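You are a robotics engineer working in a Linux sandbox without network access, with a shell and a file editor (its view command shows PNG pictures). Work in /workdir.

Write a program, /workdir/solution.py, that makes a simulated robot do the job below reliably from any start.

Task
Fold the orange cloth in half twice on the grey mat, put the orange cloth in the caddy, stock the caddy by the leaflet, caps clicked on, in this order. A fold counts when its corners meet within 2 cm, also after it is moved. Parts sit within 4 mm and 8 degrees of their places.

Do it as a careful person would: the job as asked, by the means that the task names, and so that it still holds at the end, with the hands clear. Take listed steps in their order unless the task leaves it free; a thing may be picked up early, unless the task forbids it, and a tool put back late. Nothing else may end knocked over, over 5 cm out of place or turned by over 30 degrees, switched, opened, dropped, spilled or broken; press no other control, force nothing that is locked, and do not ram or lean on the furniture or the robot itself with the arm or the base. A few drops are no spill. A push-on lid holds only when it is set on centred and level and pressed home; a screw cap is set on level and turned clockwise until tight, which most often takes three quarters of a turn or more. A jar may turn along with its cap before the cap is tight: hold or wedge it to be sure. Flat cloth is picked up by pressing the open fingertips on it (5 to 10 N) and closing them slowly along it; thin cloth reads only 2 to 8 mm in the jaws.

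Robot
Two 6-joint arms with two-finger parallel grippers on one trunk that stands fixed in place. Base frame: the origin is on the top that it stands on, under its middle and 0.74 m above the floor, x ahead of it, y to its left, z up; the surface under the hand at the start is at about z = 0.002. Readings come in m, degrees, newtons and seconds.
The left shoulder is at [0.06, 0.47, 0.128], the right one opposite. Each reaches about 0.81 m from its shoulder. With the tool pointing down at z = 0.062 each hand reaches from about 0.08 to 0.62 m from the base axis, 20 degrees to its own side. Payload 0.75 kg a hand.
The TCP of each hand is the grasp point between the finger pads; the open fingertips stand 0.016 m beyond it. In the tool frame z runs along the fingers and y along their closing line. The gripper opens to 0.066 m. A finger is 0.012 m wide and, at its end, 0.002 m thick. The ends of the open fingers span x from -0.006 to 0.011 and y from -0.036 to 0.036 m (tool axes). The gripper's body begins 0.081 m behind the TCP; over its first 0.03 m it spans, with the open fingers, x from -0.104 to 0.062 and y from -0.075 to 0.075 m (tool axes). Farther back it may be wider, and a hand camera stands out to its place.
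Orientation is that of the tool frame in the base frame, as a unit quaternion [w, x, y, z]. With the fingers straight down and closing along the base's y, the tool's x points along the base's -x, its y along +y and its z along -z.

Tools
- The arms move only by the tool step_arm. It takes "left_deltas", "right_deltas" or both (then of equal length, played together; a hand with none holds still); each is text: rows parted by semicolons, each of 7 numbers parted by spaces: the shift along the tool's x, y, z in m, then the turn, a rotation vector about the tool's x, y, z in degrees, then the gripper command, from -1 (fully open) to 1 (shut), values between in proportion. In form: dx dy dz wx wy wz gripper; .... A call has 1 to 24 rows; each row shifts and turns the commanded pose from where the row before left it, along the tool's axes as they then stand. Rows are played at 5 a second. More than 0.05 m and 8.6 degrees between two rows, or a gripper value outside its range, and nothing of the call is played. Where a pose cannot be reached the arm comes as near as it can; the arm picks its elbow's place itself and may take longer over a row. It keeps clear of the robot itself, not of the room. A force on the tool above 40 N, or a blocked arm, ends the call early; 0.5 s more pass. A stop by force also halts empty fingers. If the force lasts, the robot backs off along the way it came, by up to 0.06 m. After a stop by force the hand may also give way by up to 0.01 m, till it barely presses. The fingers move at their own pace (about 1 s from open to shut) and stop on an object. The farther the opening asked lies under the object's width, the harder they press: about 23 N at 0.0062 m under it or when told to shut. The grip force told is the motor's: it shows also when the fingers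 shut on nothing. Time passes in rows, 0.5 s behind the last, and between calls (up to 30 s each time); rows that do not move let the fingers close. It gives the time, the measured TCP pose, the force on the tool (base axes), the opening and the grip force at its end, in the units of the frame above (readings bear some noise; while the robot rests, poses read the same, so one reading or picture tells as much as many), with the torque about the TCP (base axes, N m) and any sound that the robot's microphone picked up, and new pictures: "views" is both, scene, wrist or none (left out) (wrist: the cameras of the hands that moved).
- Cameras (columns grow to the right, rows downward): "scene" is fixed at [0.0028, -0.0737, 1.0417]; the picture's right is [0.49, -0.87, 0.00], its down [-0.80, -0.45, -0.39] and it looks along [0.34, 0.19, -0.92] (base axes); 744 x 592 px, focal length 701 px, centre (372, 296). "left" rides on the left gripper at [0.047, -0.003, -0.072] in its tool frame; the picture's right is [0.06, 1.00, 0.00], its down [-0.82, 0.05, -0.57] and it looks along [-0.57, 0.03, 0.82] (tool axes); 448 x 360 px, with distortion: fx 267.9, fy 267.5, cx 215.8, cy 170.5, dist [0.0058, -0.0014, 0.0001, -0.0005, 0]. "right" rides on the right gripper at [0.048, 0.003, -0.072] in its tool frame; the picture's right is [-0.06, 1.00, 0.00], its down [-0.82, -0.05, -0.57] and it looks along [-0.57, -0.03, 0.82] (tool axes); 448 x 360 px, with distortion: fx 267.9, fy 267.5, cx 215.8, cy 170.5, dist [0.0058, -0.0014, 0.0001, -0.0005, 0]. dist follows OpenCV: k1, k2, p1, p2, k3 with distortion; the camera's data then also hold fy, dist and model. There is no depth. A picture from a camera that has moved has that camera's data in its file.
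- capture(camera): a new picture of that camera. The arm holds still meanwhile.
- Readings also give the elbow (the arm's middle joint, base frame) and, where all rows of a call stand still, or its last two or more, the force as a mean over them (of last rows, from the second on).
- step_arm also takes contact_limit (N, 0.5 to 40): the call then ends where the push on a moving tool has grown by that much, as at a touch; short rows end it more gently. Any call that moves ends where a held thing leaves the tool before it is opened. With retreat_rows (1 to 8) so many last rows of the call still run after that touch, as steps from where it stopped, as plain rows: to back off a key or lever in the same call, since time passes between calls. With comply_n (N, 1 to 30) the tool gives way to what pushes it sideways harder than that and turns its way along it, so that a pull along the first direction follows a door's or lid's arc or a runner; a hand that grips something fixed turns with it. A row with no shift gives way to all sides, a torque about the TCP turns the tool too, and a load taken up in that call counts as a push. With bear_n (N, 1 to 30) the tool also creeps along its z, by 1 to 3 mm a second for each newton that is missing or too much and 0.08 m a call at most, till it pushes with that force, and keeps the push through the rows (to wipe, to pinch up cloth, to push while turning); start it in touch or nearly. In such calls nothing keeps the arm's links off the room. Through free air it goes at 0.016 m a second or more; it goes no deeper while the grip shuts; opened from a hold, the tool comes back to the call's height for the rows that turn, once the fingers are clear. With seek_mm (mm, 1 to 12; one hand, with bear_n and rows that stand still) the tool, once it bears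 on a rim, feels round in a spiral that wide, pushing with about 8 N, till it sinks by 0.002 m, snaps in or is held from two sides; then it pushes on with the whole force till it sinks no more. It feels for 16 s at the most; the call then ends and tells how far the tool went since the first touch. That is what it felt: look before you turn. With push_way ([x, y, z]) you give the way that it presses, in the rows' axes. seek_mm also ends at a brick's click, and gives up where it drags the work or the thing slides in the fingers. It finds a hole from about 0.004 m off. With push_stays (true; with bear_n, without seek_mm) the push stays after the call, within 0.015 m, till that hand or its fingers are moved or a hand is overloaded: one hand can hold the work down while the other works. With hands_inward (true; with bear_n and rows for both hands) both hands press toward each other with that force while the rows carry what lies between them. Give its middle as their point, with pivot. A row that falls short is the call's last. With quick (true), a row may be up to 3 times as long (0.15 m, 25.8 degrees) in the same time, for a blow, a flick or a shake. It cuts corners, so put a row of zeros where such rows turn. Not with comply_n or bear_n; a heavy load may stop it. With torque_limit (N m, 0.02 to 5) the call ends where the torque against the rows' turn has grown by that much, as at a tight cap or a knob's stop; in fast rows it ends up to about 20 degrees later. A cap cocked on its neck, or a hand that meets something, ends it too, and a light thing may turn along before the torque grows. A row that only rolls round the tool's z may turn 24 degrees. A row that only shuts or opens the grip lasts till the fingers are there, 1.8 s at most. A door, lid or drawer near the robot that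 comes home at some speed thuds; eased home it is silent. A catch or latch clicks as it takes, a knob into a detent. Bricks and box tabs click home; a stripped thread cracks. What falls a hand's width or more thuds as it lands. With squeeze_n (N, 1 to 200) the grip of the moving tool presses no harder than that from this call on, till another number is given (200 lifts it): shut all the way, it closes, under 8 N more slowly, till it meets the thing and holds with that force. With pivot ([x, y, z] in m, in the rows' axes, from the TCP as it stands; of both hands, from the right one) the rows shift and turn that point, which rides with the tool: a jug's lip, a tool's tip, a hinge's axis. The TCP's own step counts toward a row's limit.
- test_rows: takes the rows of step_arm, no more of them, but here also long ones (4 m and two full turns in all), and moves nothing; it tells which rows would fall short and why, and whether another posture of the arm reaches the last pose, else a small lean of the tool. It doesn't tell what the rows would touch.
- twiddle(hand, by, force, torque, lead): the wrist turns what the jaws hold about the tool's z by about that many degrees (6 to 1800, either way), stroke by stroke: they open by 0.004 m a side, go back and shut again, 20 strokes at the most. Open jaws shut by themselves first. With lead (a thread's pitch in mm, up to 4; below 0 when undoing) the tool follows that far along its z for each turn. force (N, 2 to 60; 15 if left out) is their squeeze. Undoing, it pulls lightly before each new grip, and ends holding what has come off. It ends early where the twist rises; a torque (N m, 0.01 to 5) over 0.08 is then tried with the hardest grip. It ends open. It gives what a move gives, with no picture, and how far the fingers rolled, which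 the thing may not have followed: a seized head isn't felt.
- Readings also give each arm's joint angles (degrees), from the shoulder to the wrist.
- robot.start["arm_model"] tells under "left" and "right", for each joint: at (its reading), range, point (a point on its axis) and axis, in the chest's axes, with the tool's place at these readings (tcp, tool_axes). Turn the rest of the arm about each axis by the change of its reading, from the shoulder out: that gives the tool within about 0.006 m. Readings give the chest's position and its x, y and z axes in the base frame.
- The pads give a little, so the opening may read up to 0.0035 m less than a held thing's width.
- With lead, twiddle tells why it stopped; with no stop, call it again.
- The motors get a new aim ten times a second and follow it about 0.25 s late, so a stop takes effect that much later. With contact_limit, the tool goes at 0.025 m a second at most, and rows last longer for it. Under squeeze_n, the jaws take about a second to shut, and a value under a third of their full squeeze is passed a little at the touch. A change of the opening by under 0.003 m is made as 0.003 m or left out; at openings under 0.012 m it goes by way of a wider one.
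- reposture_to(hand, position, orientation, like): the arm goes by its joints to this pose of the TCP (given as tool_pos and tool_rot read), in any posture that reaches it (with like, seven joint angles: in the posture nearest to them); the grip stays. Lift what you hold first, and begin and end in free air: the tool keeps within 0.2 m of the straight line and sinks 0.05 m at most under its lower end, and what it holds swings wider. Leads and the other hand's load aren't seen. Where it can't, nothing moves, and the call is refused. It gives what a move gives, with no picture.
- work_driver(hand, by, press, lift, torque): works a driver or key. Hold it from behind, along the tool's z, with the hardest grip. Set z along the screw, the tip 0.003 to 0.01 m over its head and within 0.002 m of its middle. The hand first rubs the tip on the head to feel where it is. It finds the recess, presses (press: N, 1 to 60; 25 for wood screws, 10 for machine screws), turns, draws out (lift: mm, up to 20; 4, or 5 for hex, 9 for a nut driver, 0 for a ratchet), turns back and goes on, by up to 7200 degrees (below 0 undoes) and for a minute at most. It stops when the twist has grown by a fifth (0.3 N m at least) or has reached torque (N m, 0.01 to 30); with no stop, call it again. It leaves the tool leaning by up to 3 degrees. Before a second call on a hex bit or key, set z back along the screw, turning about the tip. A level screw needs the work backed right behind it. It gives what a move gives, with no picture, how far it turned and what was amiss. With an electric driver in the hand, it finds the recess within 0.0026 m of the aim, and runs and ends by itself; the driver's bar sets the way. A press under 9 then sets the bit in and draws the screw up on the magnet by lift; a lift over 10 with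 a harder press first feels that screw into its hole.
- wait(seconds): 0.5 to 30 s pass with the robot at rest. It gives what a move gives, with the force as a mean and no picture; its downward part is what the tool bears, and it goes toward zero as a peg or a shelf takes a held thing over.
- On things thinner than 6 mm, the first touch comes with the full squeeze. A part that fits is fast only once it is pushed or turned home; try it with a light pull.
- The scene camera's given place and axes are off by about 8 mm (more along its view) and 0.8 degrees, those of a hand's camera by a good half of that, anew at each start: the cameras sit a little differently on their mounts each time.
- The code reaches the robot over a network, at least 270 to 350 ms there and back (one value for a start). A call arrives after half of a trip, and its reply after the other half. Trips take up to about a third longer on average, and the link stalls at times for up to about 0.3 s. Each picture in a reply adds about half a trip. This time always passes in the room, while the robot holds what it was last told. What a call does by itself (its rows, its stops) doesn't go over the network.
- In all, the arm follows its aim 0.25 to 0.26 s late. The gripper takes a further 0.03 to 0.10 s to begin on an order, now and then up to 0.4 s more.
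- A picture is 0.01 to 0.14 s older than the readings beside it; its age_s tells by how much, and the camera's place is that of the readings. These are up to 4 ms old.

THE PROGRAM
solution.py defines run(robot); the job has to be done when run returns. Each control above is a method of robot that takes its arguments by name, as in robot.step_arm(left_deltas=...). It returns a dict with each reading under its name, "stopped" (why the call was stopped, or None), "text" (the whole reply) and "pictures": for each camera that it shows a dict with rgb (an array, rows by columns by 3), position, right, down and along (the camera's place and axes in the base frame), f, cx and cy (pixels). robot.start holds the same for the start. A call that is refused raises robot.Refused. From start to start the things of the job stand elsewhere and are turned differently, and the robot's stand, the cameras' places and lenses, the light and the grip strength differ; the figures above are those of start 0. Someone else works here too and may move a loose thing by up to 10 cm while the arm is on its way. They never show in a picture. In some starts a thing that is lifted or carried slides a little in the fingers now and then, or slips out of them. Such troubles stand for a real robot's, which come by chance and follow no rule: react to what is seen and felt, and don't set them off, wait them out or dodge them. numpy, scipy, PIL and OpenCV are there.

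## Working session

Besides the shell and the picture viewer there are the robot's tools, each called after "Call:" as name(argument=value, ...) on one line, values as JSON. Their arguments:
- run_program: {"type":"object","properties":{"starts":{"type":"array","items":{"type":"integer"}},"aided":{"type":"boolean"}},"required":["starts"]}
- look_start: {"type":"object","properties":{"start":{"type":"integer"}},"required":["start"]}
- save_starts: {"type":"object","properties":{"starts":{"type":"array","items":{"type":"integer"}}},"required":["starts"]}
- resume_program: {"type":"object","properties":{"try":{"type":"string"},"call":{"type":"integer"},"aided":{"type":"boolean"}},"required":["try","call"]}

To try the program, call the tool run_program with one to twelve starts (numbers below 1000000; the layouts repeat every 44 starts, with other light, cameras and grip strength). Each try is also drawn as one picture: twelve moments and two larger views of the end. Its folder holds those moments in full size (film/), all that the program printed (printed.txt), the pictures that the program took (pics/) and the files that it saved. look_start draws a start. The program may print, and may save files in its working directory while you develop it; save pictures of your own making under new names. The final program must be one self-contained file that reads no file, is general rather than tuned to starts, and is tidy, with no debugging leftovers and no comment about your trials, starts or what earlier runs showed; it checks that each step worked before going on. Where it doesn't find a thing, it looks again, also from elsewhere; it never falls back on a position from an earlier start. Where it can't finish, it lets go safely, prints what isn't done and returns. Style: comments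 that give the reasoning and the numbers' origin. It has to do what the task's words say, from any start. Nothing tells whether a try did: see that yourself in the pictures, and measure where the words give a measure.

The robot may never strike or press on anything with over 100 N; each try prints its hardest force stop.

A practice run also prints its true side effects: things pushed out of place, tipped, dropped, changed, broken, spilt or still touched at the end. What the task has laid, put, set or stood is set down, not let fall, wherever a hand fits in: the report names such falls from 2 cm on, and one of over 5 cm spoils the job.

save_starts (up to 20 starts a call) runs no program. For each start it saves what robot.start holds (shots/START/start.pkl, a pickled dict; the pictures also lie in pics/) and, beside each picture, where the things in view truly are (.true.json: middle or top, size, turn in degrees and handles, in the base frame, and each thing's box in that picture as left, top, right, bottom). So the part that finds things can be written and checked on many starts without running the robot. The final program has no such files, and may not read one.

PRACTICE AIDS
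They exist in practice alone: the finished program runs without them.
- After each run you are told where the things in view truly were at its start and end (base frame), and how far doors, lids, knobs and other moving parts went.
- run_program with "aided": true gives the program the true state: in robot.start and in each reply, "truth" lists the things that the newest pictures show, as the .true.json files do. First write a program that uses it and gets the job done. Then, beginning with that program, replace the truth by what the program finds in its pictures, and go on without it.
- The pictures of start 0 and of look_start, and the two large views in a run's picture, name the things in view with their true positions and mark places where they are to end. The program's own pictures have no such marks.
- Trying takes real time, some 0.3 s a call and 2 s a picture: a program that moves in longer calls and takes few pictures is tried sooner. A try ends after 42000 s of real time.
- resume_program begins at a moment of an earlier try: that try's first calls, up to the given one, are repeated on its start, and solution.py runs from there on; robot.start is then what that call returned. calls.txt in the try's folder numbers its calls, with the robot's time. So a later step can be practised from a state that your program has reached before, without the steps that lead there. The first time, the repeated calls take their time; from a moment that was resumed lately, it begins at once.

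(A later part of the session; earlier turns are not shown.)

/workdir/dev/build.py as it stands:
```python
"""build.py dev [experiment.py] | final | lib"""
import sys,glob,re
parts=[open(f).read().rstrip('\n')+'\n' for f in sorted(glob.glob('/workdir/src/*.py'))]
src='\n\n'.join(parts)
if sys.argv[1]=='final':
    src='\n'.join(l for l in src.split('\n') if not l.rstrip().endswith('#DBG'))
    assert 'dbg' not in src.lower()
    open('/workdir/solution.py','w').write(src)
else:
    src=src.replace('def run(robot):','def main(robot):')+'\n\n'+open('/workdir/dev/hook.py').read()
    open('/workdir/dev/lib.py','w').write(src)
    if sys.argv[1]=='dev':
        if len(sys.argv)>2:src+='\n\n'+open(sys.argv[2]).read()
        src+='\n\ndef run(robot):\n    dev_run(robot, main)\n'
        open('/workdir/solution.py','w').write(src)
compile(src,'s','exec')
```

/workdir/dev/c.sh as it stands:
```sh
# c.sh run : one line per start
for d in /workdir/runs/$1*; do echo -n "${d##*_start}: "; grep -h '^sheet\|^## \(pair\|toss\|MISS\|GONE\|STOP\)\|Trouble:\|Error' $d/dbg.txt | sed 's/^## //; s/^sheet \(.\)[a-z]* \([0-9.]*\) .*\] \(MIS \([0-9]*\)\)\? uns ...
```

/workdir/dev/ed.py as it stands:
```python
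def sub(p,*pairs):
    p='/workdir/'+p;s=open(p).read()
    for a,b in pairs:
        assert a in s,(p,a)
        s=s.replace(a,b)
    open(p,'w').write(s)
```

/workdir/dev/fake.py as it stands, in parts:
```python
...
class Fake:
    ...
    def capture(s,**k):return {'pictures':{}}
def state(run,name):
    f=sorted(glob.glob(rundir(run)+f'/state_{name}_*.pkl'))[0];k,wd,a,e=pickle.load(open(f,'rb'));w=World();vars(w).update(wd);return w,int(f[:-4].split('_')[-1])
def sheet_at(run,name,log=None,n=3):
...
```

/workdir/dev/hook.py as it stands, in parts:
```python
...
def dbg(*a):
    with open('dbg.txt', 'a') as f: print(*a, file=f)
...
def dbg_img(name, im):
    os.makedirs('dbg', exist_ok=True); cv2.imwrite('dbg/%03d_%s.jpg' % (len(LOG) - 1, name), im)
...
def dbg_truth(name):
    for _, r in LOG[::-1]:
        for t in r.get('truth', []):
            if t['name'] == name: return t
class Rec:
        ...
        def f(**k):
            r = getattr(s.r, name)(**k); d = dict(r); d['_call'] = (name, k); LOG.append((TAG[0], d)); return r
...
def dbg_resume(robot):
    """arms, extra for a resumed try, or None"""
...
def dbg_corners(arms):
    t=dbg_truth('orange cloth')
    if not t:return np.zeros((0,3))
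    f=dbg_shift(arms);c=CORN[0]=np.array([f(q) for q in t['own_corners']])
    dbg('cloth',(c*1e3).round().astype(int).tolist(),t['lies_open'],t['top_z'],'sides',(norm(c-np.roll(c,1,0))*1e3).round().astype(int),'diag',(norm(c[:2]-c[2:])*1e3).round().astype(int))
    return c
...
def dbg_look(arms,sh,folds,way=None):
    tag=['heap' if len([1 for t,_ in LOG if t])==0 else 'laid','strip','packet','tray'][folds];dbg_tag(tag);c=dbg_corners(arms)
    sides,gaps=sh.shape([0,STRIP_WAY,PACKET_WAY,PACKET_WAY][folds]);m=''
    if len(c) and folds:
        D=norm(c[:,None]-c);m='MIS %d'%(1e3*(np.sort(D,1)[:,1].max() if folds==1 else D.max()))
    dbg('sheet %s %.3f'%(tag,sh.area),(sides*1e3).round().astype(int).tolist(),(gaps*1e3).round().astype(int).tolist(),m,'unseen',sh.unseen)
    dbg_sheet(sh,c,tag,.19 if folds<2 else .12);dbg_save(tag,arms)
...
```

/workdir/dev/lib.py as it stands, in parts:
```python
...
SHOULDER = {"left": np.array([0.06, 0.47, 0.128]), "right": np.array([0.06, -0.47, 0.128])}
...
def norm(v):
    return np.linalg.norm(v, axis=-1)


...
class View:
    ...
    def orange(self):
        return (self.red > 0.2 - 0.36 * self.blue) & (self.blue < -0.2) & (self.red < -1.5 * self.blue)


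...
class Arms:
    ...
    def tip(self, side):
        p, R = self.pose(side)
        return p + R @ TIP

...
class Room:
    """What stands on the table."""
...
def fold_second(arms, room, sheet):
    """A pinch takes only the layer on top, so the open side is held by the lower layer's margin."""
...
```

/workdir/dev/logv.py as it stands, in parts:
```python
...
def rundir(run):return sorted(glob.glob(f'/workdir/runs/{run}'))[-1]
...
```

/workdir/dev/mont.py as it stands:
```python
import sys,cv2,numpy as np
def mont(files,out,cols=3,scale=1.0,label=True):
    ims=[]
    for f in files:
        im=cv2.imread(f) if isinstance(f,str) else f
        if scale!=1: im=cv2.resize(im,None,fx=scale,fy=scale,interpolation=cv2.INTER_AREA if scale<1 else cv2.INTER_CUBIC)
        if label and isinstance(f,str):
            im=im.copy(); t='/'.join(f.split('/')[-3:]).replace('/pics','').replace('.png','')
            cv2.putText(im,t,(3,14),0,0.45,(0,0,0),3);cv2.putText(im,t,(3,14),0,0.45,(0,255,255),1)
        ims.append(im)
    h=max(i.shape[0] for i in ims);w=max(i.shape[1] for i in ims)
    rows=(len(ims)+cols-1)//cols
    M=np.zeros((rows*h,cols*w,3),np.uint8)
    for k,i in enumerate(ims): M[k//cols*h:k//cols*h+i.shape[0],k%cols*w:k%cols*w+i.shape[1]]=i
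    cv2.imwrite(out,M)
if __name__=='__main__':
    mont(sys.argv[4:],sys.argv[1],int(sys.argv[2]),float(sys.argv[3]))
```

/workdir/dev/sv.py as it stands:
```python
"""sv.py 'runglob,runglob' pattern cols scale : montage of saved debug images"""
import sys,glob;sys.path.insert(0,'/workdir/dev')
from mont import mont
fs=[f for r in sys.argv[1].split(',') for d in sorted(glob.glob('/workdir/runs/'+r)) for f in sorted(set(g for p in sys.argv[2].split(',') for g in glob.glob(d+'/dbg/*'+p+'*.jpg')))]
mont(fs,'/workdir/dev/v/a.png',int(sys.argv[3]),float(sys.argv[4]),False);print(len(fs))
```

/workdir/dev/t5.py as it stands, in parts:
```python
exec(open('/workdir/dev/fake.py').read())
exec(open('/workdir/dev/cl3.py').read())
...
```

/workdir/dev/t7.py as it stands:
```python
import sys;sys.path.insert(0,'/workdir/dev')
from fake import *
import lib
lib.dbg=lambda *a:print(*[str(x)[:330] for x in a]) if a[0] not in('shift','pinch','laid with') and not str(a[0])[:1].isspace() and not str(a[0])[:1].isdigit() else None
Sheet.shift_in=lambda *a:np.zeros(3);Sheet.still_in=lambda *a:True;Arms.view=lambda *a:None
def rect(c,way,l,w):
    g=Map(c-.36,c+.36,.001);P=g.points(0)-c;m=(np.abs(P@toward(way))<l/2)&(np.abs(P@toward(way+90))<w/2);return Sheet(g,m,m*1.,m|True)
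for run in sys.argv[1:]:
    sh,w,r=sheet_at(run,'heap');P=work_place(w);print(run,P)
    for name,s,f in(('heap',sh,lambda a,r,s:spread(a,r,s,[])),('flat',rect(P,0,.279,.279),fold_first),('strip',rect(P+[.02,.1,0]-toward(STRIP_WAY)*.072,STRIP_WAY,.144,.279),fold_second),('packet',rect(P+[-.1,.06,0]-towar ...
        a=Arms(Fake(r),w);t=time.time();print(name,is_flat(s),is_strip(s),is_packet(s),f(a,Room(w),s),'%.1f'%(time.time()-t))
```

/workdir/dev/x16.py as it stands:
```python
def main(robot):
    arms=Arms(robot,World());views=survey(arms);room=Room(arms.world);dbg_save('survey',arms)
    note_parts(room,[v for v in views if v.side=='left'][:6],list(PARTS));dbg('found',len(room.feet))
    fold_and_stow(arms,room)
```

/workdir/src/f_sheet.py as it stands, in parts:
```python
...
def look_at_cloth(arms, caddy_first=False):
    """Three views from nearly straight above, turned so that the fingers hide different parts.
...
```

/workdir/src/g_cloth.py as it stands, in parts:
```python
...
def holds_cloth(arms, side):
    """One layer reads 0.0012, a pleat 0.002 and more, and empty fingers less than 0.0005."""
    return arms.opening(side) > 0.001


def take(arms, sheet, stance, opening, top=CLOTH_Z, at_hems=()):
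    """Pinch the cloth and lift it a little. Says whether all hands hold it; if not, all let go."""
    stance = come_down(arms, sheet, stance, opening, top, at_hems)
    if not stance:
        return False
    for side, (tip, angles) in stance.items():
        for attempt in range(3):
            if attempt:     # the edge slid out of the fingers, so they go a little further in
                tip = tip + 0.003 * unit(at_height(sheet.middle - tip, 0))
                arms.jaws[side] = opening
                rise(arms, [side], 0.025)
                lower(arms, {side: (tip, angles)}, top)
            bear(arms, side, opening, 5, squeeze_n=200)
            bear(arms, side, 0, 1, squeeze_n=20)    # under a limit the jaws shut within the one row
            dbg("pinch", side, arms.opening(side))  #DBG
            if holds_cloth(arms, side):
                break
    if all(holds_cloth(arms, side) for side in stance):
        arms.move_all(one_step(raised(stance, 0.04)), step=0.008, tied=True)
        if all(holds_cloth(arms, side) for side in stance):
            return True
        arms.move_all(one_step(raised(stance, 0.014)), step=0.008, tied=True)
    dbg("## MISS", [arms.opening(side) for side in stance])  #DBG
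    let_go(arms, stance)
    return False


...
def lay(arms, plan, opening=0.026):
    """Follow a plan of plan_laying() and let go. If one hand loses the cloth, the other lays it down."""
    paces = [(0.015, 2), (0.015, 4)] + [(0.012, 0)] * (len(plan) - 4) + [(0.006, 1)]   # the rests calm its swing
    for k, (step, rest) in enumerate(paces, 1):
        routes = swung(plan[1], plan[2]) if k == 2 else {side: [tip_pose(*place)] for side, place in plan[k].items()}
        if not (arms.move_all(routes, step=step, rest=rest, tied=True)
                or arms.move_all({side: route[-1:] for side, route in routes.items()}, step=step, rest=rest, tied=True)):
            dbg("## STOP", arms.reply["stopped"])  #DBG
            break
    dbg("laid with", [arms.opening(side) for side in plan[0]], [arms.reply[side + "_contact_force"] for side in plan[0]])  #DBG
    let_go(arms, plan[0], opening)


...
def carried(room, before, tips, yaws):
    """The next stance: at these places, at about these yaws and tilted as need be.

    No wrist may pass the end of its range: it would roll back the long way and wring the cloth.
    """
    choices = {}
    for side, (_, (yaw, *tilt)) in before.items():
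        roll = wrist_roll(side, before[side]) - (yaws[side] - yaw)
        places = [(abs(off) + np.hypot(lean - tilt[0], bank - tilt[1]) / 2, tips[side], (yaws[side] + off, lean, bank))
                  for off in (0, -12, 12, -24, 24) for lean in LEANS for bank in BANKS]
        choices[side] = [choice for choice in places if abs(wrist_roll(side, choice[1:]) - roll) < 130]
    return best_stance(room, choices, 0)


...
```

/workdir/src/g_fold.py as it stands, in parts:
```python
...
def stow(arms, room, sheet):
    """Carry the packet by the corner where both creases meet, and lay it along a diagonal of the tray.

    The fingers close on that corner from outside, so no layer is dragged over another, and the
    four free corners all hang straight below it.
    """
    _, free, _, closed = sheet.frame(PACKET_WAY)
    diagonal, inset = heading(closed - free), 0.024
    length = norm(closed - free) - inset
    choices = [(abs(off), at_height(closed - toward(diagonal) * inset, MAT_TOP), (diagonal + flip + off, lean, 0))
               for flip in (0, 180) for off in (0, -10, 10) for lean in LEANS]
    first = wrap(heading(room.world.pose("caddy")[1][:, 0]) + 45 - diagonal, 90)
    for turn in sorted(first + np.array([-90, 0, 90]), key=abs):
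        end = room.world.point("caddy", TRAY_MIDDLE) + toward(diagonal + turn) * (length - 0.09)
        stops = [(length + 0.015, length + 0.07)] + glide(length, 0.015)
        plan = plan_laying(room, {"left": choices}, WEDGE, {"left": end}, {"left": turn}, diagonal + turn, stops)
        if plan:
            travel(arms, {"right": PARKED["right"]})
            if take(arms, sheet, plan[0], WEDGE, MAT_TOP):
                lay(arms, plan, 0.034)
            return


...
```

```bash
cd /workdir; python3 - <<'E'
import sys;sys.path.insert(0,'dev')
from ed import sub
sub('dev/fake.py',("f=sorted(glob.glob(rundir(run)+f'/state_{name}_*.pkl'))[0]","f=sorted(glob.glob(rundir(run)+f'/state_{name}*.pkl'),key=lambda f:int(f[:-4].split('_')[-1]))[0]"))
E
sed -i "s/sheet_at(run,'heap')/sheet_at(run,'laid')/" dev/t7.py; python3 dev/t7.py 027_start0 027_start14
```

```text
027_start0 [ 0.3387 -0.1444  0.    ]
plan [{'l': [403, -51, -46, 25, 0], 'r': [445, -240, 79, 0, 0]}, {'l': [403, -51, -46, 45, -15], 'r': [445, -240, 79, 0, -15]}, {'l': [210, -12, -90, 25, 0], 'r': [210, -276, 90, 0, 0]}, {'l': [275, -12, -90, 20, 0], 'r': [275, -276, 90, 0, 0]}, {'l': [486, -12, -90, 25, 15], 'r': [486, -276, 90, 0, 0]}, {'l': [498, -12, -90, 25, 15]
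## pair 161f ?-?
heap False False False 1 1.6
plan [{'l': [334, -15, -90, 10, 0], 'r': [334, -273, 90, 0, 0]}, {'l': [334, -15, -90, 20, 0], 'r': [334, -273, 90, 0, 0]}, {'l': [168, -171, -22, 25, -30], 'r': [408, -268, 158, 0, 0]}, {'l': [196, -102, -22, 15, -15], 'r': [436, -198, 158, 0, 0]}, {'l': [235, -7, -22, 0, 0], 'r': [474, -104, 158, -5, 0]}, {'l': [239, 4, -22, 0, 0],
flat True False False True 1.5
plan [{'l': [355, -54, -112, 25, 0], 'r': [308, -169, -112, -10, 0]}, {'l': [355, -54, -112, 30, 15], 'r': [308, -169, -112, 0, 0]}, {'l': [445, -15, -88, 30, 15], 'r': [450, -139, -88, -10, 0]}, {'l': [350, -18, -88, 30, 15], 'r': [355, -142, -88, 0, 0]}, {'l': [249, -22, -88, 30, 15], 'r': [253, -146, -88, 0, 0]}, {'l': [237, -22, 
strip False True False True 1.3
plan [{'l': [254, -30, 136, -5, 0]}, {'l': [254, -30, 136, -20, 15]}, {'l': [518, 78, 160, -30, 30]}, {'l': [518, 78, 160, -30, 15]}, {'l': [489, 106, 148, -25, 0]}, {'l': [390, 203, 160, 0, 0]}, {'l': [382, 211, 160, 0, 0]}]
packet False False True None 0.7
027_start14 [ 0.3416 -0.1854  0.    ]
plan [{'l': [484, -107, -46, 40, 0], 'r': [491, -297, 77, 0, 0]}, {'l': [484, -107, -22, 45, -45], 'r': [491, -297, 77, 0, -15]}, {'l': [213, -53, -74, 30, -15], 'r': [213, -317, 90, 0, 0]}, {'l': [278, -53, -74, 30, -15], 'r': [278, -317, 90, 0, 0]}, {'l': [489, -53, -74, 35, 15], 'r': [489, -317, 90, 0, 0]}, {'l': [501, -53, -74, 3
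## pair 212f ?-?
heap False False False 1 1.7
plan [{'l': [337, -56, -90, 20, 0], 'r': [337, -314, 90, 0, 0]}, {'l': [337, -56, -90, 25, 15], 'r': [337, -314, 90, 0, 0]}, {'l': [171, -212, -22, 30, -45], 'r': [410, -309, 158, 0, 0]}, {'l': [199, -143, -22, 15, -30], 'r': [439, -239, 158, 0, 0]}, {'l': [238, -48, -22, 5, 0], 'r': [477, -145, 158, 0, 0]}, {'l': [242, -37, -22, 5, 
flat True False False True 1.4
plan [{'l': [358, -95, 68, -30, 0], 'r': [311, -210, 68, 10, 0]}, {'l': [358, -95, 68, -25, -30], 'r': [311, -210, 68, 10, 0]}, {'l': [448, -56, 92, -30, -30], 'r': [453, -180, 92, 5, 0]}, {'l': [353, -59, 92, -30, -30], 'r': [358, -183, 92, 5, 0]}, {'l': [251, -63, 92, -30, -15], 'r': [256, -187, 92, 10, 0]}, {'l': [239, -63, 92, -2
strip False True False True 1.4
plan [{'l': [257, -71, -44, 15, 0]}, {'l': [257, -71, -44, 30, -15]}, {'l': [462, 12, -50, 40, -15]}, {'l': [462, 12, -50, 35, -15]}, {'l': [436, 42, -50, 20, 0]}, {'l': [347, 148, -50, 0, 0]}, {'l': [340, 157, -50, 0, 0]}]
packet False False True None 0.8
```

```bash
cd /workdir; sed -i 's/places = \[(abs(off) + np.hypot/places = [(2 * abs(off) + np.hypot/' src/g_cloth.py; sed -i 's/(length - 0.09)/(length - 0.095)/' src/g_fold.py; python3 dev/build.py dev dev/x16.py
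```

```text
(no output)
```

Call:
run_program(starts=[1,2,4,6,13,14], aided=true)

```text
start 1: the program ran to its end; ended at 998 s after 320 calls; force stops 0; side effects: none; picture: runs/031_start1/film.png
truly, at the start (base frame, m): orange cloth middle [0.406, -0.093, 0.021], its own corners [[0.305, -0.051, 0.013], [0.358, -0.102, 0.003], [0.484, -0.205, 0.005], [0.478, 0.008, 0.005]], 36% lying open; caddy top [0.422, 0.25, 0.005], turned 178.0 degrees; white spray bottle middle [0.216, 0.284, 0.048], turned -82.0 degrees; red air blower middle [0.239, 0.215, 0.059], turned -22.0 degrees; yellow swab tube middle [0.275, 0.441, 0.039], turned 132.0 degrees; green putty pot middle [0.213, 0.407, 0.022], turned -35.0 degrees; blue bottle cap middle [0.427, 0.448, 0.015], turned 16.0 degrees; black tube cap middle [0.36, 0.459, 0.009], turned 120.0 degrees; green pot lid middle [0.258, 0.507, 0.008], turned -57.0 degrees; blue data plug middle [0.403, -0.445, 0.004], turned 90.0 degrees; yellow data plug middle [0.354, -0.445, 0.004], turned 90.0 degrees; blue data plug middle [0.451, -0.445, 0.004], turned 90.0 degrees; yellow data plug middle [0.306, -0.445, 0.004], turned 90.0 degrees; blue data lead middle [0.427, -0.353, 0.002]; yellow data lead middle [0.33, -0.353, 0.002]; disk test rig middle [0.325, -0.66, 0.056], turned -90.0 degrees
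truly, at the end (base frame, m): orange cloth middle [0.317, -0.141, 0.014], its own corners [[0.406, -0.014, 0.023], [0.373, -0.23, 0.015], [0.298, -0.169, 0.005], [0.345, -0.213, 0.003]], 43% lying open; grey mat top [0.375, -0.045, 0.002], turned -90.0 degrees; caddy top [0.422, 0.25, 0.005], turned 178.0 degrees; white spray bottle middle [0.216, 0.284, 0.048], turned -82.0 degrees; red air blower middle [0.239, 0.215, 0.059], turned -22.0 degrees; yellow swab tube middle [0.275, 0.441, 0.039], turned 132.0 degrees; green putty pot middle [0.213, 0.407, 0.022], turned -35.0 degrees; blue bottle cap middle [0.427, 0.448, 0.015], turned 16.0 degrees; black tube cap middle [0.36, 0.459, 0.009], turned 120.0 degrees; green pot lid middle [0.258, 0.507, 0.008], turned -57.0 degrees; teal cleaning caddy middle [0.423, 0.281, 0.018], turned 178.0 degrees; blue data lead middle [0.427, -0.353, 0.002]; yellow data lead middle [0.33, -0.353, 0.002]; red data lead middle [0.233, -0.353, 0.002]; leaflet middle [0.644, 0.407, 0.133], turned -90.0 degrees; blue data plug middle [0.403, -0.445, 0.004], turned 90.0 degrees
solution.py:1296: RuntimeWarning: Mean of empty slice.
  dbg("still", orange[inside].mean().round(2), orange[outside].mean().round(2))  #DBG
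  ret = ret.dtype.type(ret / rcount)
<run_path>.Trouble: the cloth is not folded and in the caddy

start 2: the program ran to its end; ended at 1010 s after 348 calls; force stops 0; side effects: none; picture: runs/031_start2/film.png
truly, at the start (base frame, m): orange cloth middle [0.379, -0.15, 0.021], its own corners [[0.29, -0.101, 0.022], [0.33, -0.17, 0.003], [0.401, -0.257, 0.003], [0.48, -0.06, 0.021]], 28% lying open; grey mat top [0.375, -0.145, 0.002], turned -90.0 degrees; caddy top [0.424, 0.152, 0.005], turned -180.0 degrees; white spray bottle middle [0.282, 0.415, 0.048], turned -4.0 degrees; red air blower middle [0.268, 0.318, 0.059], turned -8.0 degrees; yellow swab tube middle [0.219, 0.145, 0.039], turned -26.0 degrees; green putty pot middle [0.115, 0.179, 0.022], turned -58.0 degrees; blue bottle cap middle [0.449, 0.357, 0.015], turned -175.0 degrees; black tube cap middle [0.487, 0.46, 0.009], turned 41.0 degrees; green pot lid middle [0.197, 0.28, 0.008], turned 8.0 degrees; teal cleaning caddy middle [0.424, 0.183, 0.018], turned -180.0 degrees; leaflet middle [0.643, 0.285, 0.133], turned -90.0 degrees
truly, at the end (base frame, m): orange cloth middle [0.336, -0.141, 0.012], its own corners [[0.304, -0.211, 0.01], [0.394, -0.015, 0.019], [0.387, -0.229, 0.004], [0.323, -0.168, 0.003]], 44% lying open; grey mat top [0.375, -0.145, 0.002], turned -90.0 degrees; white spray bottle middle [0.282, 0.415, 0.048], turned -4.0 degrees; red air blower middle [0.268, 0.318, 0.059], turned -8.0 degrees; yellow swab tube middle [0.219, 0.145, 0.039], turned -26.0 degrees; green putty pot middle [0.115, 0.179, 0.022], turned -58.0 degrees; blue bottle cap middle [0.449, 0.357, 0.015], turned -175.0 degrees; black tube cap middle [0.487, 0.46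, 0.009], turned 41.0 degrees; green pot lid middle [0.197, 0.28, 0.008], turned 8.0 degrees; teal cleaning caddy middle [0.424, 0.183, 0.018], turned -180.0 degrees; leaflet middle [0.643, 0.285, 0.133], turned -90.0 degrees
solution.py:1296: RuntimeWarning: Mean of empty slice.
  dbg("still", orange[inside].mean().round(2), orange[outside].mean().round(2))  #DBG
  ret = ret.dtype.type(ret / rcount)
<run_path>.Trouble: the cloth is not folded and in the caddy

start 4: the program ran to its end; ended at 803 s after 261 calls; force stops 0; side effects: none; picture: runs/031_start4/film.png
truly, at the start (base frame, m): orange cloth middle [0.421, -0.167, 0.018], its own corners [[0.313, -0.2, 0.003], [0.39, -0.211, 0.003], [0.505, -0.234, 0.003], [0.436, -0.023, 0.004]], 40% lying open; grey mat top [0.375, -0.145, 0.002], turned -90.0 degrees; caddy top [0.446, 0.2, 0.004], turned -90.0 degrees; white spray bottle middle [0.431, 0.341, 0.048], turned -5.0 degrees; red air blower middle [0.281, 0.462, 0.059], turned -89.0 degrees; yellow swab tube middle [0.182, 0.332, 0.039], turned 141.0 degrees; green putty pot middle [0.23, 0.213, 0.022], turned 122.0 degrees; blue bottle cap middle [0.486, 0.443, 0.015], turned 138.0 degrees; black tube cap middle [0.367, 0.422, 0.009], turned -102.0 degrees; green pot lid middle [0.192, 0.132, 0.008], turned 8.0 degrees; teal cleaning caddy middle [0.415, 0.2, 0.017], turned -90.0 degrees; leaflet middle [0.644, 0.285, 0.133], turned -90.0 degrees
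truly, at the end (base frame, m): orange cloth middle [0.337, -0.119, 0.008], its own corners [[0.397, -0.25, 0.003], [0.408, -0.035, 0.01], [0.417, 0.001, 0.014], [0.339, -0.257, 0.012]], 44% lying open; grey mat top [0.375, -0.145, 0.002], turned -90.0 degrees; caddy top [0.446, 0.2, 0.004], turned -90.0 degrees; white spray bottle middle [0.431, 0.341, 0.048], turned -5.0 degrees; red air blower middle [0.281, 0.462, 0.059], turned -89.0 degrees; yellow swab tube middle [0.182, 0.332, 0.039], turned 141.0 degrees; green putty pot middle [0.23, 0.213, 0.022], turned 122.0 degrees; blue bottle cap middle [0.486, 0.443, 0.015], turned 138.0 degrees; black tube cap middle [0.367, 0.422, 0.009], turned -102.0 degrees; green pot lid middle [0.192, 0.132, 0.008], turned 8.0 degrees; teal cleaning caddy middle [0.415, 0.2, 0.017], turned -90.0 degrees; leaflet middle [0.644, 0.285, 0.133], turned -90.0 degrees; blue data lead middle [0.427, -0.453, 0.002]; yellow data lead middle [0.33, -0.453, 0.002]
solution.py:1296: RuntimeWarning: Mean of empty slice.
  dbg("still", orange[inside].mean().round(2), orange[outside].mean().round(2))  #DBG
  ret = ret.dtype.type(ret / rcount)
<run_path>.Trouble: the cloth is not folded and in the caddy

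start 6: the program ran to its end; ended at 610 s after 186 calls; force stops 0; side effects: none; picture: runs/031_start6/film.png
truly, at the start (base frame, m): orange cloth middle [0.42, -0.181, 0.022], its own corners [[0.317, -0.161, 0.005], [0.371, -0.217, 0.003], [0.516, -0.263, 0.003], [0.473, -0.078, 0.012]], 29% lying open; grey mat top [0.375, -0.145, 0.002], turned -90.0 degrees; caddy top [0.446, 0.2, 0.004], turned -90.0 degrees; white spray bottle middle [0.336, 0.458, 0.048], turned -20.0 degrees; red air blower middle [0.099, 0.003, 0.059], turned 16.0 degrees; yellow swab tube middle [0.244, 0.17, 0.039], turned -6.0 degrees; green putty pot middle [0.26, 0.397, 0.022], turned -80.0 degrees; blue bottle cap middle [0.395, 0.348, 0.015], turned -147.0 degrees; black tube cap middle [0.32, 0.375, 0.009], turned 156.0 degrees; green pot lid middle [0.157, 0.254, 0.008], turned 107.0 degrees; teal cleaning caddy middle [0.415, 0.2, 0.017], turned -90.0 degrees; leaflet middle [0.644, 0.285, 0.133], turned -90.0 degrees
truly, at the end (base frame, m): orange cloth middle [0.418, 0.196, 0.015], its own corners [[0.486, 0.137, 0.01], [0.483, 0.145, 0.005], [0.493, 0.144, 0.006], [0.498, 0.145, 0.008]], 23% lying open; grey mat top [0.375, -0.145, 0.002], turned -90.0 degrees; caddy top [0.442, 0.198, 0.004], turned -89.0 degrees; white spray bottle middle [0.336, 0.458, 0.048], turned -20.0 degrees; red air blower middle [0.099, 0.003, 0.059], turned 16.0 degrees; yellow swab tube middle [0.244, 0.17, 0.039], turned -6.0 degrees; green putty pot middle [0.26, 0.397, 0.022], turned -80.0 degrees; blue bottle cap middle [0.395, 0.348, 0.015], turned -147.0 degrees; black tube cap middle [0.32, 0.375, 0.009], turned 156.0 degrees; green pot lid middle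 [0.157, 0.254, 0.008], turned 107.0 degrees; leaflet middle [0.644, 0.285, 0.133], turned -90.0 degrees; teal cleaning caddy middle [0.411, 0.198, 0.017], turned -89.0 degrees; yellow data lead middle [0.33, -0.453, 0.002]; red data lead middle [0.233, -0.453, 0.002]; yellow data plug middle [0.306, -0.545, 0.004], turned 90.0 degrees; red data plug middle [0.257, -0.545, 0.004], turned 90.0 degrees
solution.py:1296: RuntimeWarning: Mean of empty slice.
  dbg("still", orange[inside].mean().round(2), orange[outside].mean().round(2))  #DBG
  ret = ret.dtype.type(ret / rcount)

start 13: the program ran to its end; ended at 809 s after 266 calls; force stops 0; side effects: none; picture: runs/031_start13/film.png
truly, at the start (base frame, m): orange cloth middle [0.429, -0.126, 0.021], its own corners [[0.334, -0.089, 0.017], [0.381, -0.143, 0.003], [0.457, -0.232, 0.003], [0.437, -0.041, 0.016]], 26% lying open; grey mat top [0.375, -0.145, 0.002], turned -90.0 degrees; caddy top [0.446, 0.2, 0.004], turned -90.0 degrees; white spray bottle middle [0.508, 0.342, 0.048], turned 3.0 degrees; red air blower middle [0.03, 0.262, 0.059], turned -130.0 degrees; yellow swab tube middle [0.096, -0.011, 0.039], turned 13.0 degrees; green putty pot middle [0.445, 0.343, 0.022], turned 78.0 degrees; blue bottle cap middle [0.314, 0.339, 0.015], turned -63.0 degrees; black tube cap middle [0.409, 0.42, 0.009], turned -51.0 degrees; green pot lid middle [0.191, 0.188, 0.008], turned -171.0 degrees; teal cleaning caddy middle [0.415, 0.2, 0.017], turned -90.0 degrees; leaflet middle [0.644, 0.285, 0.133], turned -90.0 degrees
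truly, at the end (base frame, m): orange cloth middle [0.347, -0.122, 0.011], its own corners [[0.383, -0.057, 0.003], [0.401, -0.088, 0.003], [0.31, -0.264, 0.004], [0.31, -0.258, 0.005]], 40% lying open; grey mat top [0.375, -0.145, 0.002], turned -90.0 degrees; caddy top [0.446, 0.2, 0.004], turned -90.0 degrees; white spray bottle middle [0.508, 0.342, 0.048], turned 3.0 degrees; red air blower middle [0.03, 0.262, 0.059], turned -130.0 degrees; yellow swab tube middle [0.096, -0.011, 0.039], turned 13.0 degrees; green putty pot middle [0.445, 0.343, 0.022], turned 78.0 degrees; blue bottle cap middle [0.314, 0.339, 0.015], turned -63.0 degrees; black tube cap middle [0.409, 0.42, 0.009], turned -51.0 degrees; green pot lid middle [0.191, 0.188, 0.008], turned -171.0 degrees; teal cleaning caddy middle [0.415, 0.2, 0.017], turned -90.0 degrees; leaflet middle [0.644, 0.285, 0.133], turned -90.0 degrees; blue data lead middle [0.427, -0.453, 0.002]
solution.py:1296: RuntimeWarning: Mean of empty slice.
  dbg("still", orange[inside].mean().round(2), orange[outside].mean().round(2))  #DBG
  ret = ret.dtype.type(ret / rcount)
<run_path>.Trouble: the cloth is not folded and in the caddy

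start 14: the program ran to its end; ended at 932 s after 308 calls; force stops 0; side effects: none; picture: runs/031_start14/film.png
truly, at the start (base frame, m): orange cloth middle [0.43, -0.206, 0.019], its own corners [[0.321, -0.177, 0.003], [0.379, -0.245, 0.003], [0.508, -0.305, 0.003], [0.496, -0.087, 0.004]], 39% lying open; grey mat top [0.375, -0.145, 0.002], turned -90.0 degrees; caddy top [0.391, 0.095, 0.006], turned 175.0 degrees; white spray bottle middle [0.225, 0.374, 0.048], turned 158.0 degrees; red air blower middle [0.207, 0.256, 0.059], turned -168.0 degrees; yellow swab tube middle [0.145, 0.233, 0.039], turned -52.0 degrees; green putty pot middle [0.122, 0.07, 0.022], turned -161.0 degrees; blue bottle cap middle [0.506, 0.376, 0.015], turned -136.0 degrees; black tube cap middle [0.437, 0.395, 0.009], turned -132.0 degrees; green pot lid middle [0.277, 0.302, 0.008], turned -104.0 degrees; teal cleaning caddy middle [0.394, 0.126, 0.018], turned 175.0 degrees; leaflet middle [0.644, 0.285, 0.133], turned -90.0 degrees
truly, at the end (base frame, m): orange cloth middle [0.34, -0.175, 0.017], its own corners [[0.337, -0.292, 0.006], [0.293, -0.275, 0.01], [0.33, -0.197, 0.024], [0.396, -0.121, 0.011]], 33% lying open; grey mat top [0.375, -0.145, 0.002], turned -90.0 degrees; caddy top [0.391, 0.095, 0.006], turned 175.0 degrees; white spray bottle middle [0.225, 0.374, 0.048], turned 158.0 degrees; red air blower middle [0.207, 0.256, 0.059], turned -168.0 degrees; yellow swab tube middle [0.145, 0.233, 0.039], turned -52.0 degrees; green putty pot middle [0.122, 0.07, 0.022], turned -161.0 degrees; blue bottle cap middle [0.506, 0.376, 0.015], turned -136.0 degrees; black tube cap middle [0.437, 0.395, 0.009], turned -132.0 degrees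; green pot lid middle [0.277, 0.302, 0.008], turned -104.0 degrees; teal cleaning caddy middle [0.394, 0.126, 0.018], turned 175.0 degrees; leaflet middle [0.644, 0.285, 0.133], turned -90.0 degrees; red data lead middle [0.233, -0.453, 0.002]
solution.py:1296: RuntimeWarning: Mean of empty slice.
  dbg("still", orange[inside].mean().round(2), orange[outside].mean().round(2))  #DBG
  ret = ret.dtype.type(ret / rcount)
<run_path>.Trouble: the cloth is not folded and in the caddy
```

```bash
cd /workdir; bash dev/c.sh 031
```

```text
1: l.374 P154f 3-2 l.931 GONE l.931 l.939 l.994 l.958 l1.020 s.526(15) p.330(101) toss right l.441 P176b 3-x STOP stopped in row 8 (right hand): the arm was blocked; the l.209 P179f 0~-x GONE l.209 P208b 3-x l.497 P203b 0-3 l.898 l.972 l.995 l.998 l.999 s.526(26) p.346(109) toss right <run_path>.Trouble: the cloth is not folded and in the caddy 
13: l.281 P200b x-2 l.521 P147f 0-3 GONE l.521 P194f 3-2 l.931 l1.006 l1.004 l1.014 s.533(19) toss right l.292 P240b x-3~ l.229 P209f 0-x l.373 P187f 3-0 l.923 l1.011 s.535(20) toss right <run_path>.Trouble: the cloth is not folded and in the caddy 
14: l.405 P182f 3-2 l.950 l1.011 P156b 0-1~ l.984 l1.010 s.531(19) p.329(94) toss right l.511 P266b 2-3 l.941 l.983 l1.015 l.980 P158b 2-3 l.938 l1.005 l1.005 s.533(16) p.362(134) toss right <run_path>.Trouble: the cloth is not folded and in the caddy 
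2: l.292 P221b 0-2 l.469 P188f 3-2 l1.006 l1.011 l1.004 l1.022 s.527(11) p.362(123) toss right l.400 P261f 3~-1 l.518 P247b 0-x l.494 P166f 3-2~ l.934 l.960 l.986 l.986 l1.015 s.525(22) p.327(90) toss right <run_path>.Trouble: the cloth is not folded and in the caddy 
4: l.410 P139b 3-0 l.954 l.981 l1.011 s.534(9) p.325(81) toss right l.463 P203f x-x l.792 P114b 1~-2 l.962 l.954 l1.011 s.530(12) p.356(121) toss right <run_path>.Trouble: the cloth is not folded and in the caddy 
6: l.301 P199b 0-2 GONE l.302 P268b 3~-0 GONE l.302 P287b x-2 GONE l.302 toss right l.415 P230b x-0 l.754 P143f 2-3 l.937 l1.018 s.527(14) p.276(16) t.219(15) 
```

```bash
cd /workdir; python3 dev/sv.py '031_start*' S_strip,S_packet,S_tray 8 0.33; for s in 1 2 4 14 6; do grep -h "^## \|^pinch\|^shift\|^laid\|^cloth\|^sheet\|^plan" runs/031_start$s/dbg.txt | awk '/^## strip/{f=1;n=0} f{print; n++} /^sheet packet/{exit}' | cut -c1-170 | grep -v '^##'; echo; done
```

```text
21
cloth [[183, -88, 7], [438, -192, 18], [440, -192, 3], [185, -82, 3]] 0.51 0.018 sides [  7 276  15 278] diag [278 277]
sheet strip 0.526 [145, 284, 140, 280] [0, 5, 6, 2] MIS 15 unseen 0
plan [{'l': [361, -24, -113, 25, 0], 'r': [312, -138, -113, -10, 0]}, {'l': [361, -24, -113, 25, 15], 'r': [312, -138, -113, -5, 0]}, {'l': [448, 4, -88, 25, 15], 'r': [4
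shift [-0.3 -1.3] 29 29
pinch left 0.0049
pinch right 0.0018
laid with [0.0026, 0.0018] [[0.6, -1.2, 4.4], [1.0, 0.8, 3.3]]
cloth [[366, -121, 3], [367, -112, 10], [407, -52, 9], [379, -20, 3]] 0.31 0.033 sides [102  11  72  43] diag [80 93]
sheet packet 0.330 [201, 186, 167, 131] [3, 59, 12, 4] MIS 101 unseen 0

cloth [[183, -81, 9], [434, -189, 3], [441, -181, 6], [185, -74, 8]] 0.5 0.017 sides [  7 273  11 278] diag [277 274]
sheet strip 0.527 [141, 283, 145, 282] [1, 3, 6, 1] MIS 11 unseen 0
plan [{'l': [360, -14, -113, 20, 0], 'r': [310, -129, -113, -15, 0]}, {'l': [360, -14, -113, 25, 15], 'r': [310, -129, -113, -5, 0]}, {'l': [442, 5, -88, 25, 15], 'r': [4
shift [-0.5 -1.9] 27 28
pinch left 0.0
pinch left 0.002
pinch right 0.0019
laid with [0.0019, 0.0018] [[1.0, -1.6, 2.1], [0.4, 2.1, 2.8]]
cloth [[360, -133, 6], [361, -104, 6], [412, -24, 14], [353, -10, 3]] 0.33 0.042 sides [123  29  95  62] diag [121  94]
sheet packet 0.362 [138, 214, 173, 139] [3, 1, 25, 3] MIS 123 unseen 0

cloth [[458, -193, 5], [456, -185, 4], [198, -81, 3], [199, -90, 4]] 0.51 0.018 sides [279   8 278   9] diag [283 274]
sheet strip 0.534 [143, 286, 145, 281] [0, 6, 3, 1] MIS 9 unseen 24
plan [{'l': [377, -19, -113, 30, 0], 'r': [328, -136, -113, -10, 0]}, {'l': [377, -19, -113, 25, 15], 'r': [328, -136, -113, -5, 0]}, {'l': [460, 5, -88, 30, 15], 'r': [4
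shift [-0.3 -1.1] 26 27
pinch left 0.0024
pinch right 0.0024
laid with [0.0027, 0.0024] [[2.0, -2.3, 5.9], [0.5, 0.0, 2.6]]
cloth [[386, -127, 6], [421, -58, 4], [422, -69, 3], [381, -129, 3]] 0.31 0.032 sides [ 6 77 11 73] diag [68 81]
sheet packet 0.325 [213, 182, 143, 138] [3, 67, 2, 3] MIS 81 unseen 0

cloth [[191, -148, 11], [441, -251, 3], [455, -237, 4], [193, -147, 3]] 0.5 0.023 sides [  8 270  20 277] diag [278 269]
sheet strip 0.531 [140, 286, 146, 282] [3, 6, 9, 1] MIS 19 unseen 0
plan [{'l': [363, -79, 70, -25, 0], 'r': [319, -197, 70, 10, 0]}, {'l': [363, -79, 70, -20, -30], 'r': [319, -197, 70, 10, 0]}, {'l': [448, -55, 92, -30, -30], 'r': [452,
shift [0.8 0.9] 50 50
pinch left 0.0024
pinch right 0.0019
laid with [0.0024, 0.0019] [[-1.6, 4.5, 3.7], [2.6, 3.4, 0.2]]
cloth [[364, -183, 3], [366, -180, 4], [400, -116, 3], [398, -94, 4]] 0.32 0.033 sides [95  4 72 22] diag [76 91]
sheet packet 0.329 [141, 197, 187, 135] [3, 3, 42, 5] MIS 94 unseen 0

cloth [[446, -189, 5], [190, -92, 12], [186, -82, 3], [444, -182, 3]] 0.5 0.018 sides [  8 274  14 277] diag [282 270]
sheet strip 0.527 [143, 287, 142, 283] [2, 8, 5, 1] MIS 14 unseen 0
plan [{'l': [361, -18, 69, -20, 0], 'r': [316, -135, -111, -10, 0]}, {'l': [361, -18, 69, -15, -15], 'r': [316, -135, -111, 0, 0]}, {'l': [443, 5, 92, -25, -15], 'r': [44
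shift [-0.4 -1.6] 26 38
pinch left 0.002
pinch right 0.0023
laid with [0.002, 0.0023] [[0.8, -0.7, 2.3], [1.5, 2.8, 2.8]]
cloth [[348, -135, 4], [350, -121, 3], [358, -128, 4], [361, -126, 9]] 0.26 0.022 sides [17 14 11  6] diag [12 13]
sheet packet 0.276 [151, 154, 142, 136] [6, 13, 12, 3] MIS 16 unseen 0
```

View /workdir/dev/v/a.png

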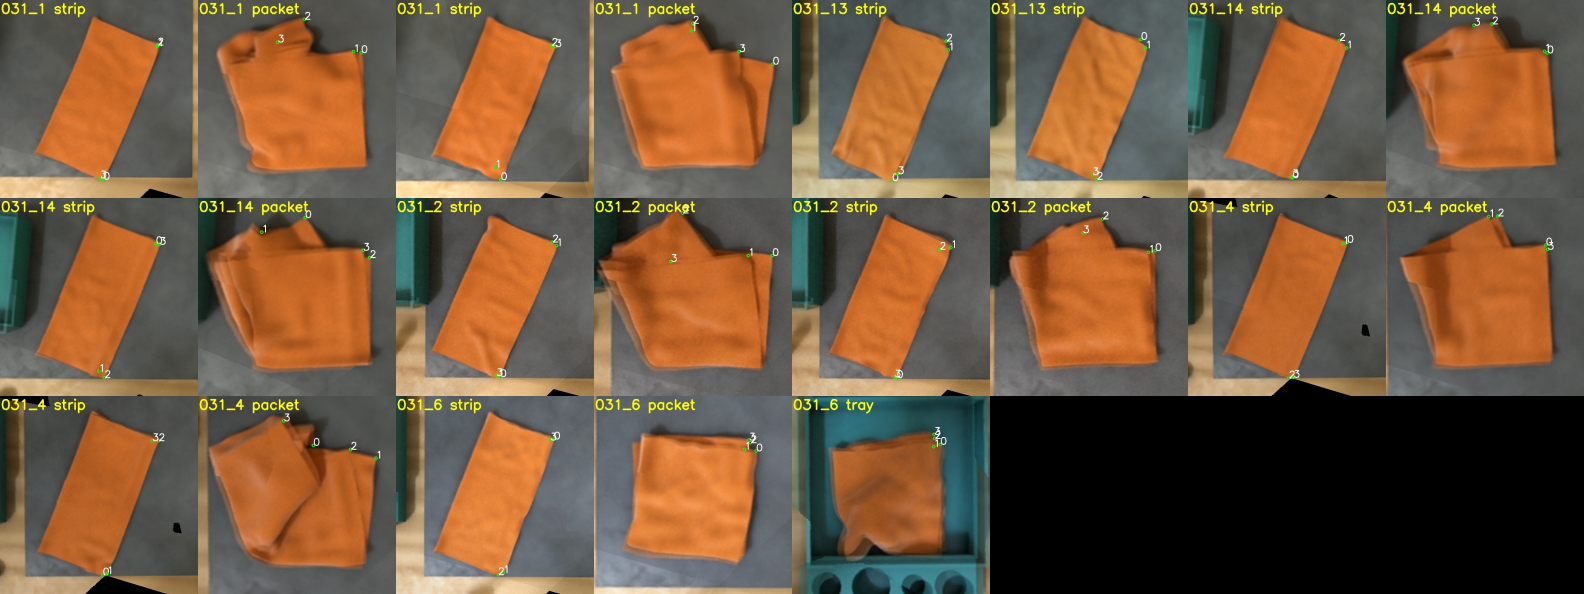

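```bash
cd /workdir; python3 - <<'E'
import sys;sys.path.insert(0,'dev')
from ed import sub
sub('src/f_sheet.py',('dbg("still", orange[inside].mean().round(2), orange[outside].mean().round(2))','dbg("still", orange[inside].sum(), inside.sum(), orange[outside].sum(), outside.sum())'))
sub('src/g_cloth.py',('''            break
    dbg("laid with"''','''            break
        dbg_leg(arms, k)  #DBG
    dbg("laid with"'''),('''        if all(holds_cloth(arms, side) for side in stance):
            return True''','''        dbg_leg(arms, 0)  #DBG
        if all(holds_cloth(arms, side) for side in stance):
            return True'''))
open('dev/hook.py','a').write('''
FILM=[0]
def dbg_leg(arms,k):
    if not FILM[0]:return
    r=arms.robot.capture(camera='scene');P=r['pictures']['scene'];t=dbg_truth('orange cloth');c=np.array(t['own_corners']);D=norm(c[:,None]-c)
    m=np.array(t['centre'])-P['position'];u=int(P['cx']+P['f']*(m@P['right'])/(m@P['along']));v=int(P['cy']+P['f']*(m@P['down'])/(m@P['along']))
    im=np.pad(P['rgb'][...,::-1],((200,200),(200,200),(0,0)))[v+90:v+310,u+90:u+310];im=cv2.resize(np.ascontiguousarray(im),(600,600),interpolation=cv2.INTER_CUBIC)
    cv2.putText(im,'leg%d %d'%(k,D.max()*1e3),(3,40),0,1.4,(0,255,255),3);dbg_img('S_leg',im);dbg('leg',k,(c*1e3).round().astype(int).tolist(),[(arms.tip(s)*1e3).round().astype(int).tolist() for s in SHOULDER])
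''')
E
cat > dev/x18.py <<'E'
def main(robot):
    arms,e=dbg_resume(robot);room=Room(arms.world);FILM[0]=1
    sh=look_at_cloth(arms);dbg_corners(arms);fold_second(arms,room,sh);sh=look_at_cloth(arms);dbg_look(arms,sh,2)
E
python3 dev/build.py dev dev/x18.py; grep -h "saved strip\|saved packet" runs/031_*/dbg.txt | tr '\n' ';'; ls runs/031_start4/state_strip*
```

```text
saved strip 109 349.8;saved packet 129 409.9;saved strip 282 889.2;saved packet 303 950.9;saved strip 127 400.4;saved strip 249 764.2;saved strip 110 345.4;saved packet 130 402.1;saved strip 264 815.9;saved packet 292 885.5;saved strip 135 404.3;saved packet 162 474.6;saved strip 310 901.3;saved packet 332 964.0;saved strip 95 307.9;saved packet 116 368.0;saved strip 224 698.2;saved packet 245 757.9;saved strip 145 479.4;saved packet 165 539.8;runs/031_start4/state_strip_224.pkl
runs/031_start4/state_strip_95.pkl
```

Call:
resume_program(try="031_start4", call=95, aided=true)

```text
start 4: the program ran to its end; ended at 394 s after 34 calls; force stops 0; side effects: none; picture: runs/032_start4/film.png
truly, at the start (base frame, m): orange cloth middle [0.421, -0.167, 0.018], its own corners [[0.313, -0.2, 0.003], [0.39, -0.211, 0.003], [0.505, -0.234, 0.003], [0.436, -0.023, 0.004]], 40% lying open; grey mat top [0.375, -0.145, 0.002], turned -90.0 degrees; caddy top [0.446, 0.2, 0.004], turned -90.0 degrees; white spray bottle middle [0.431, 0.341, 0.048], turned -5.0 degrees; red air blower middle [0.281, 0.462, 0.059], turned -89.0 degrees; yellow swab tube middle [0.182, 0.332, 0.039], turned 141.0 degrees; green putty pot middle [0.23, 0.213, 0.022], turned 122.0 degrees; blue bottle cap middle [0.486, 0.443, 0.015], turned 138.0 degrees; black tube cap middle [0.367, 0.422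, 0.009], turned -102.0 degrees; green pot lid middle [0.192, 0.132, 0.008], turned 8.0 degrees; teal cleaning caddy middle [0.415, 0.2, 0.017], turned -90.0 degrees; leaflet middle [0.644, 0.285, 0.133], turned -90.0 degrees
truly, at the end (base frame, m): orange cloth middle [0.312, -0.034, 0.01], its own corners [[0.369, -0.126, 0.006], [0.404, -0.042, 0.005], [0.38, 0.011, 0.003], [0.364, -0.126, 0.005]], 34% lying open; grey mat top [0.375, -0.145, 0.002], turned -90.0 degrees; caddy top [0.446, 0.2, 0.004], turned -90.0 degrees; white spray bottle middle [0.431, 0.341, 0.048], turned -5.0 degrees; red air blower middle [0.281, 0.462, 0.059], turned -89.0 degrees; yellow swab tube middle [0.182, 0.332, 0.039], turned 141.0 degrees; green putty pot middle [0.23, 0.213, 0.022], turned 122.0 degrees; blue bottle cap middle [0.486, 0.443, 0.015], turned 138.0 degrees; black tube cap middle [0.367, 0.422, 0.009], turned -102.0 degrees; green pot lid middle [0.192, 0.132, 0.008], turned 8.0 degrees; teal cleaning caddy middle [0.415, 0.2, 0.017], turned -90.0 degrees; leaflet middle [0.644, 0.285, 0.133], turned -90.0 degrees; yellow data lead middle [0.33, -0.453, 0.002]; red data lead middle [0.233, -0.453, 0.002]; blue data lead middle [0.427, -0.453, 0.002]
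```

```bash
cd /workdir; grep -h "^leg\|^pinch\|^sheet\|^cloth\|^plan" runs/032*/dbg.txt | cut -c1-400; python3 dev/sv.py '032_start*' S_ 4 0.55
```

```text
cloth [[458, -193, 5], [456, -185, 4], [198, -81, 3], [199, -90, 4]] 0.51 0.018 sides [279   8 278   9] diag [283 274]
plan [{'l': [377, -19, -113, 30, 0], 'r': [328, -136, -113, -10, 0]}, {'l': [377, -19, -113, 25, 15], 'r': [328, -136, -113, -5, 0]}, {'l': [460, 5, -88, 30, 15], 'r': [464, -121, -88, 0, 15]}, {'l': [365, 2, -88, 30, 15], 'r': [369, -124, -88, 0, 0]}, {'l': [263, -1, -88, 30, 15], 'r': [268, -128, -88, 0, 0]}, {'l': [251, -2, -88, 30, 15], 'r': [256, -128, -88, 0, 0]}]
pinch left 0.0
pinch left 0.002
pinch right 0.002
leg 0 [[426, -190, 5], [442, -182, 5], [192, -70, 3], [202, -89, 4]] [[372, -20, 33], [326, -139, 35]]
leg 1 [[319, -153, 28], [394, -104, 5], [295, -41, 3], [300, -139, 28]] [[374, -21, 148], [326, -137, 155]]
leg 2 [[465, -136, 29], [404, -80, 3], [364, 13, 3], [437, -132, 27]] [[455, 3, 151], [463, -119, 155]]
leg 3 [[430, -132, 3], [404, -79, 6], [363, 13, 3], [392, -128, 3]] [[360, 2, 101], [369, -124, 105]]
leg 4 [[374, -133, 7], [404, -53, 6], [379, 9, 3], [366, -127, 4]] [[259, -1, 24], [266, -127, 28]]
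leg 5 [[369, -124, 6], [403, -42, 5], [381, 11, 3], [364, -126, 5]] [[250, 0, 10], [255, -128, 13]]
cloth [[382, -124, 6], [417, -40, 5], [392, 13, 3], [377, -124, 5]] 0.34 0.033 sides [  5  91  58 138] diag [137  93]
sheet packet 0.359 [134, 262, 237, 130] [4, 0, 82, 1] MIS 137 unseen 0
7
```

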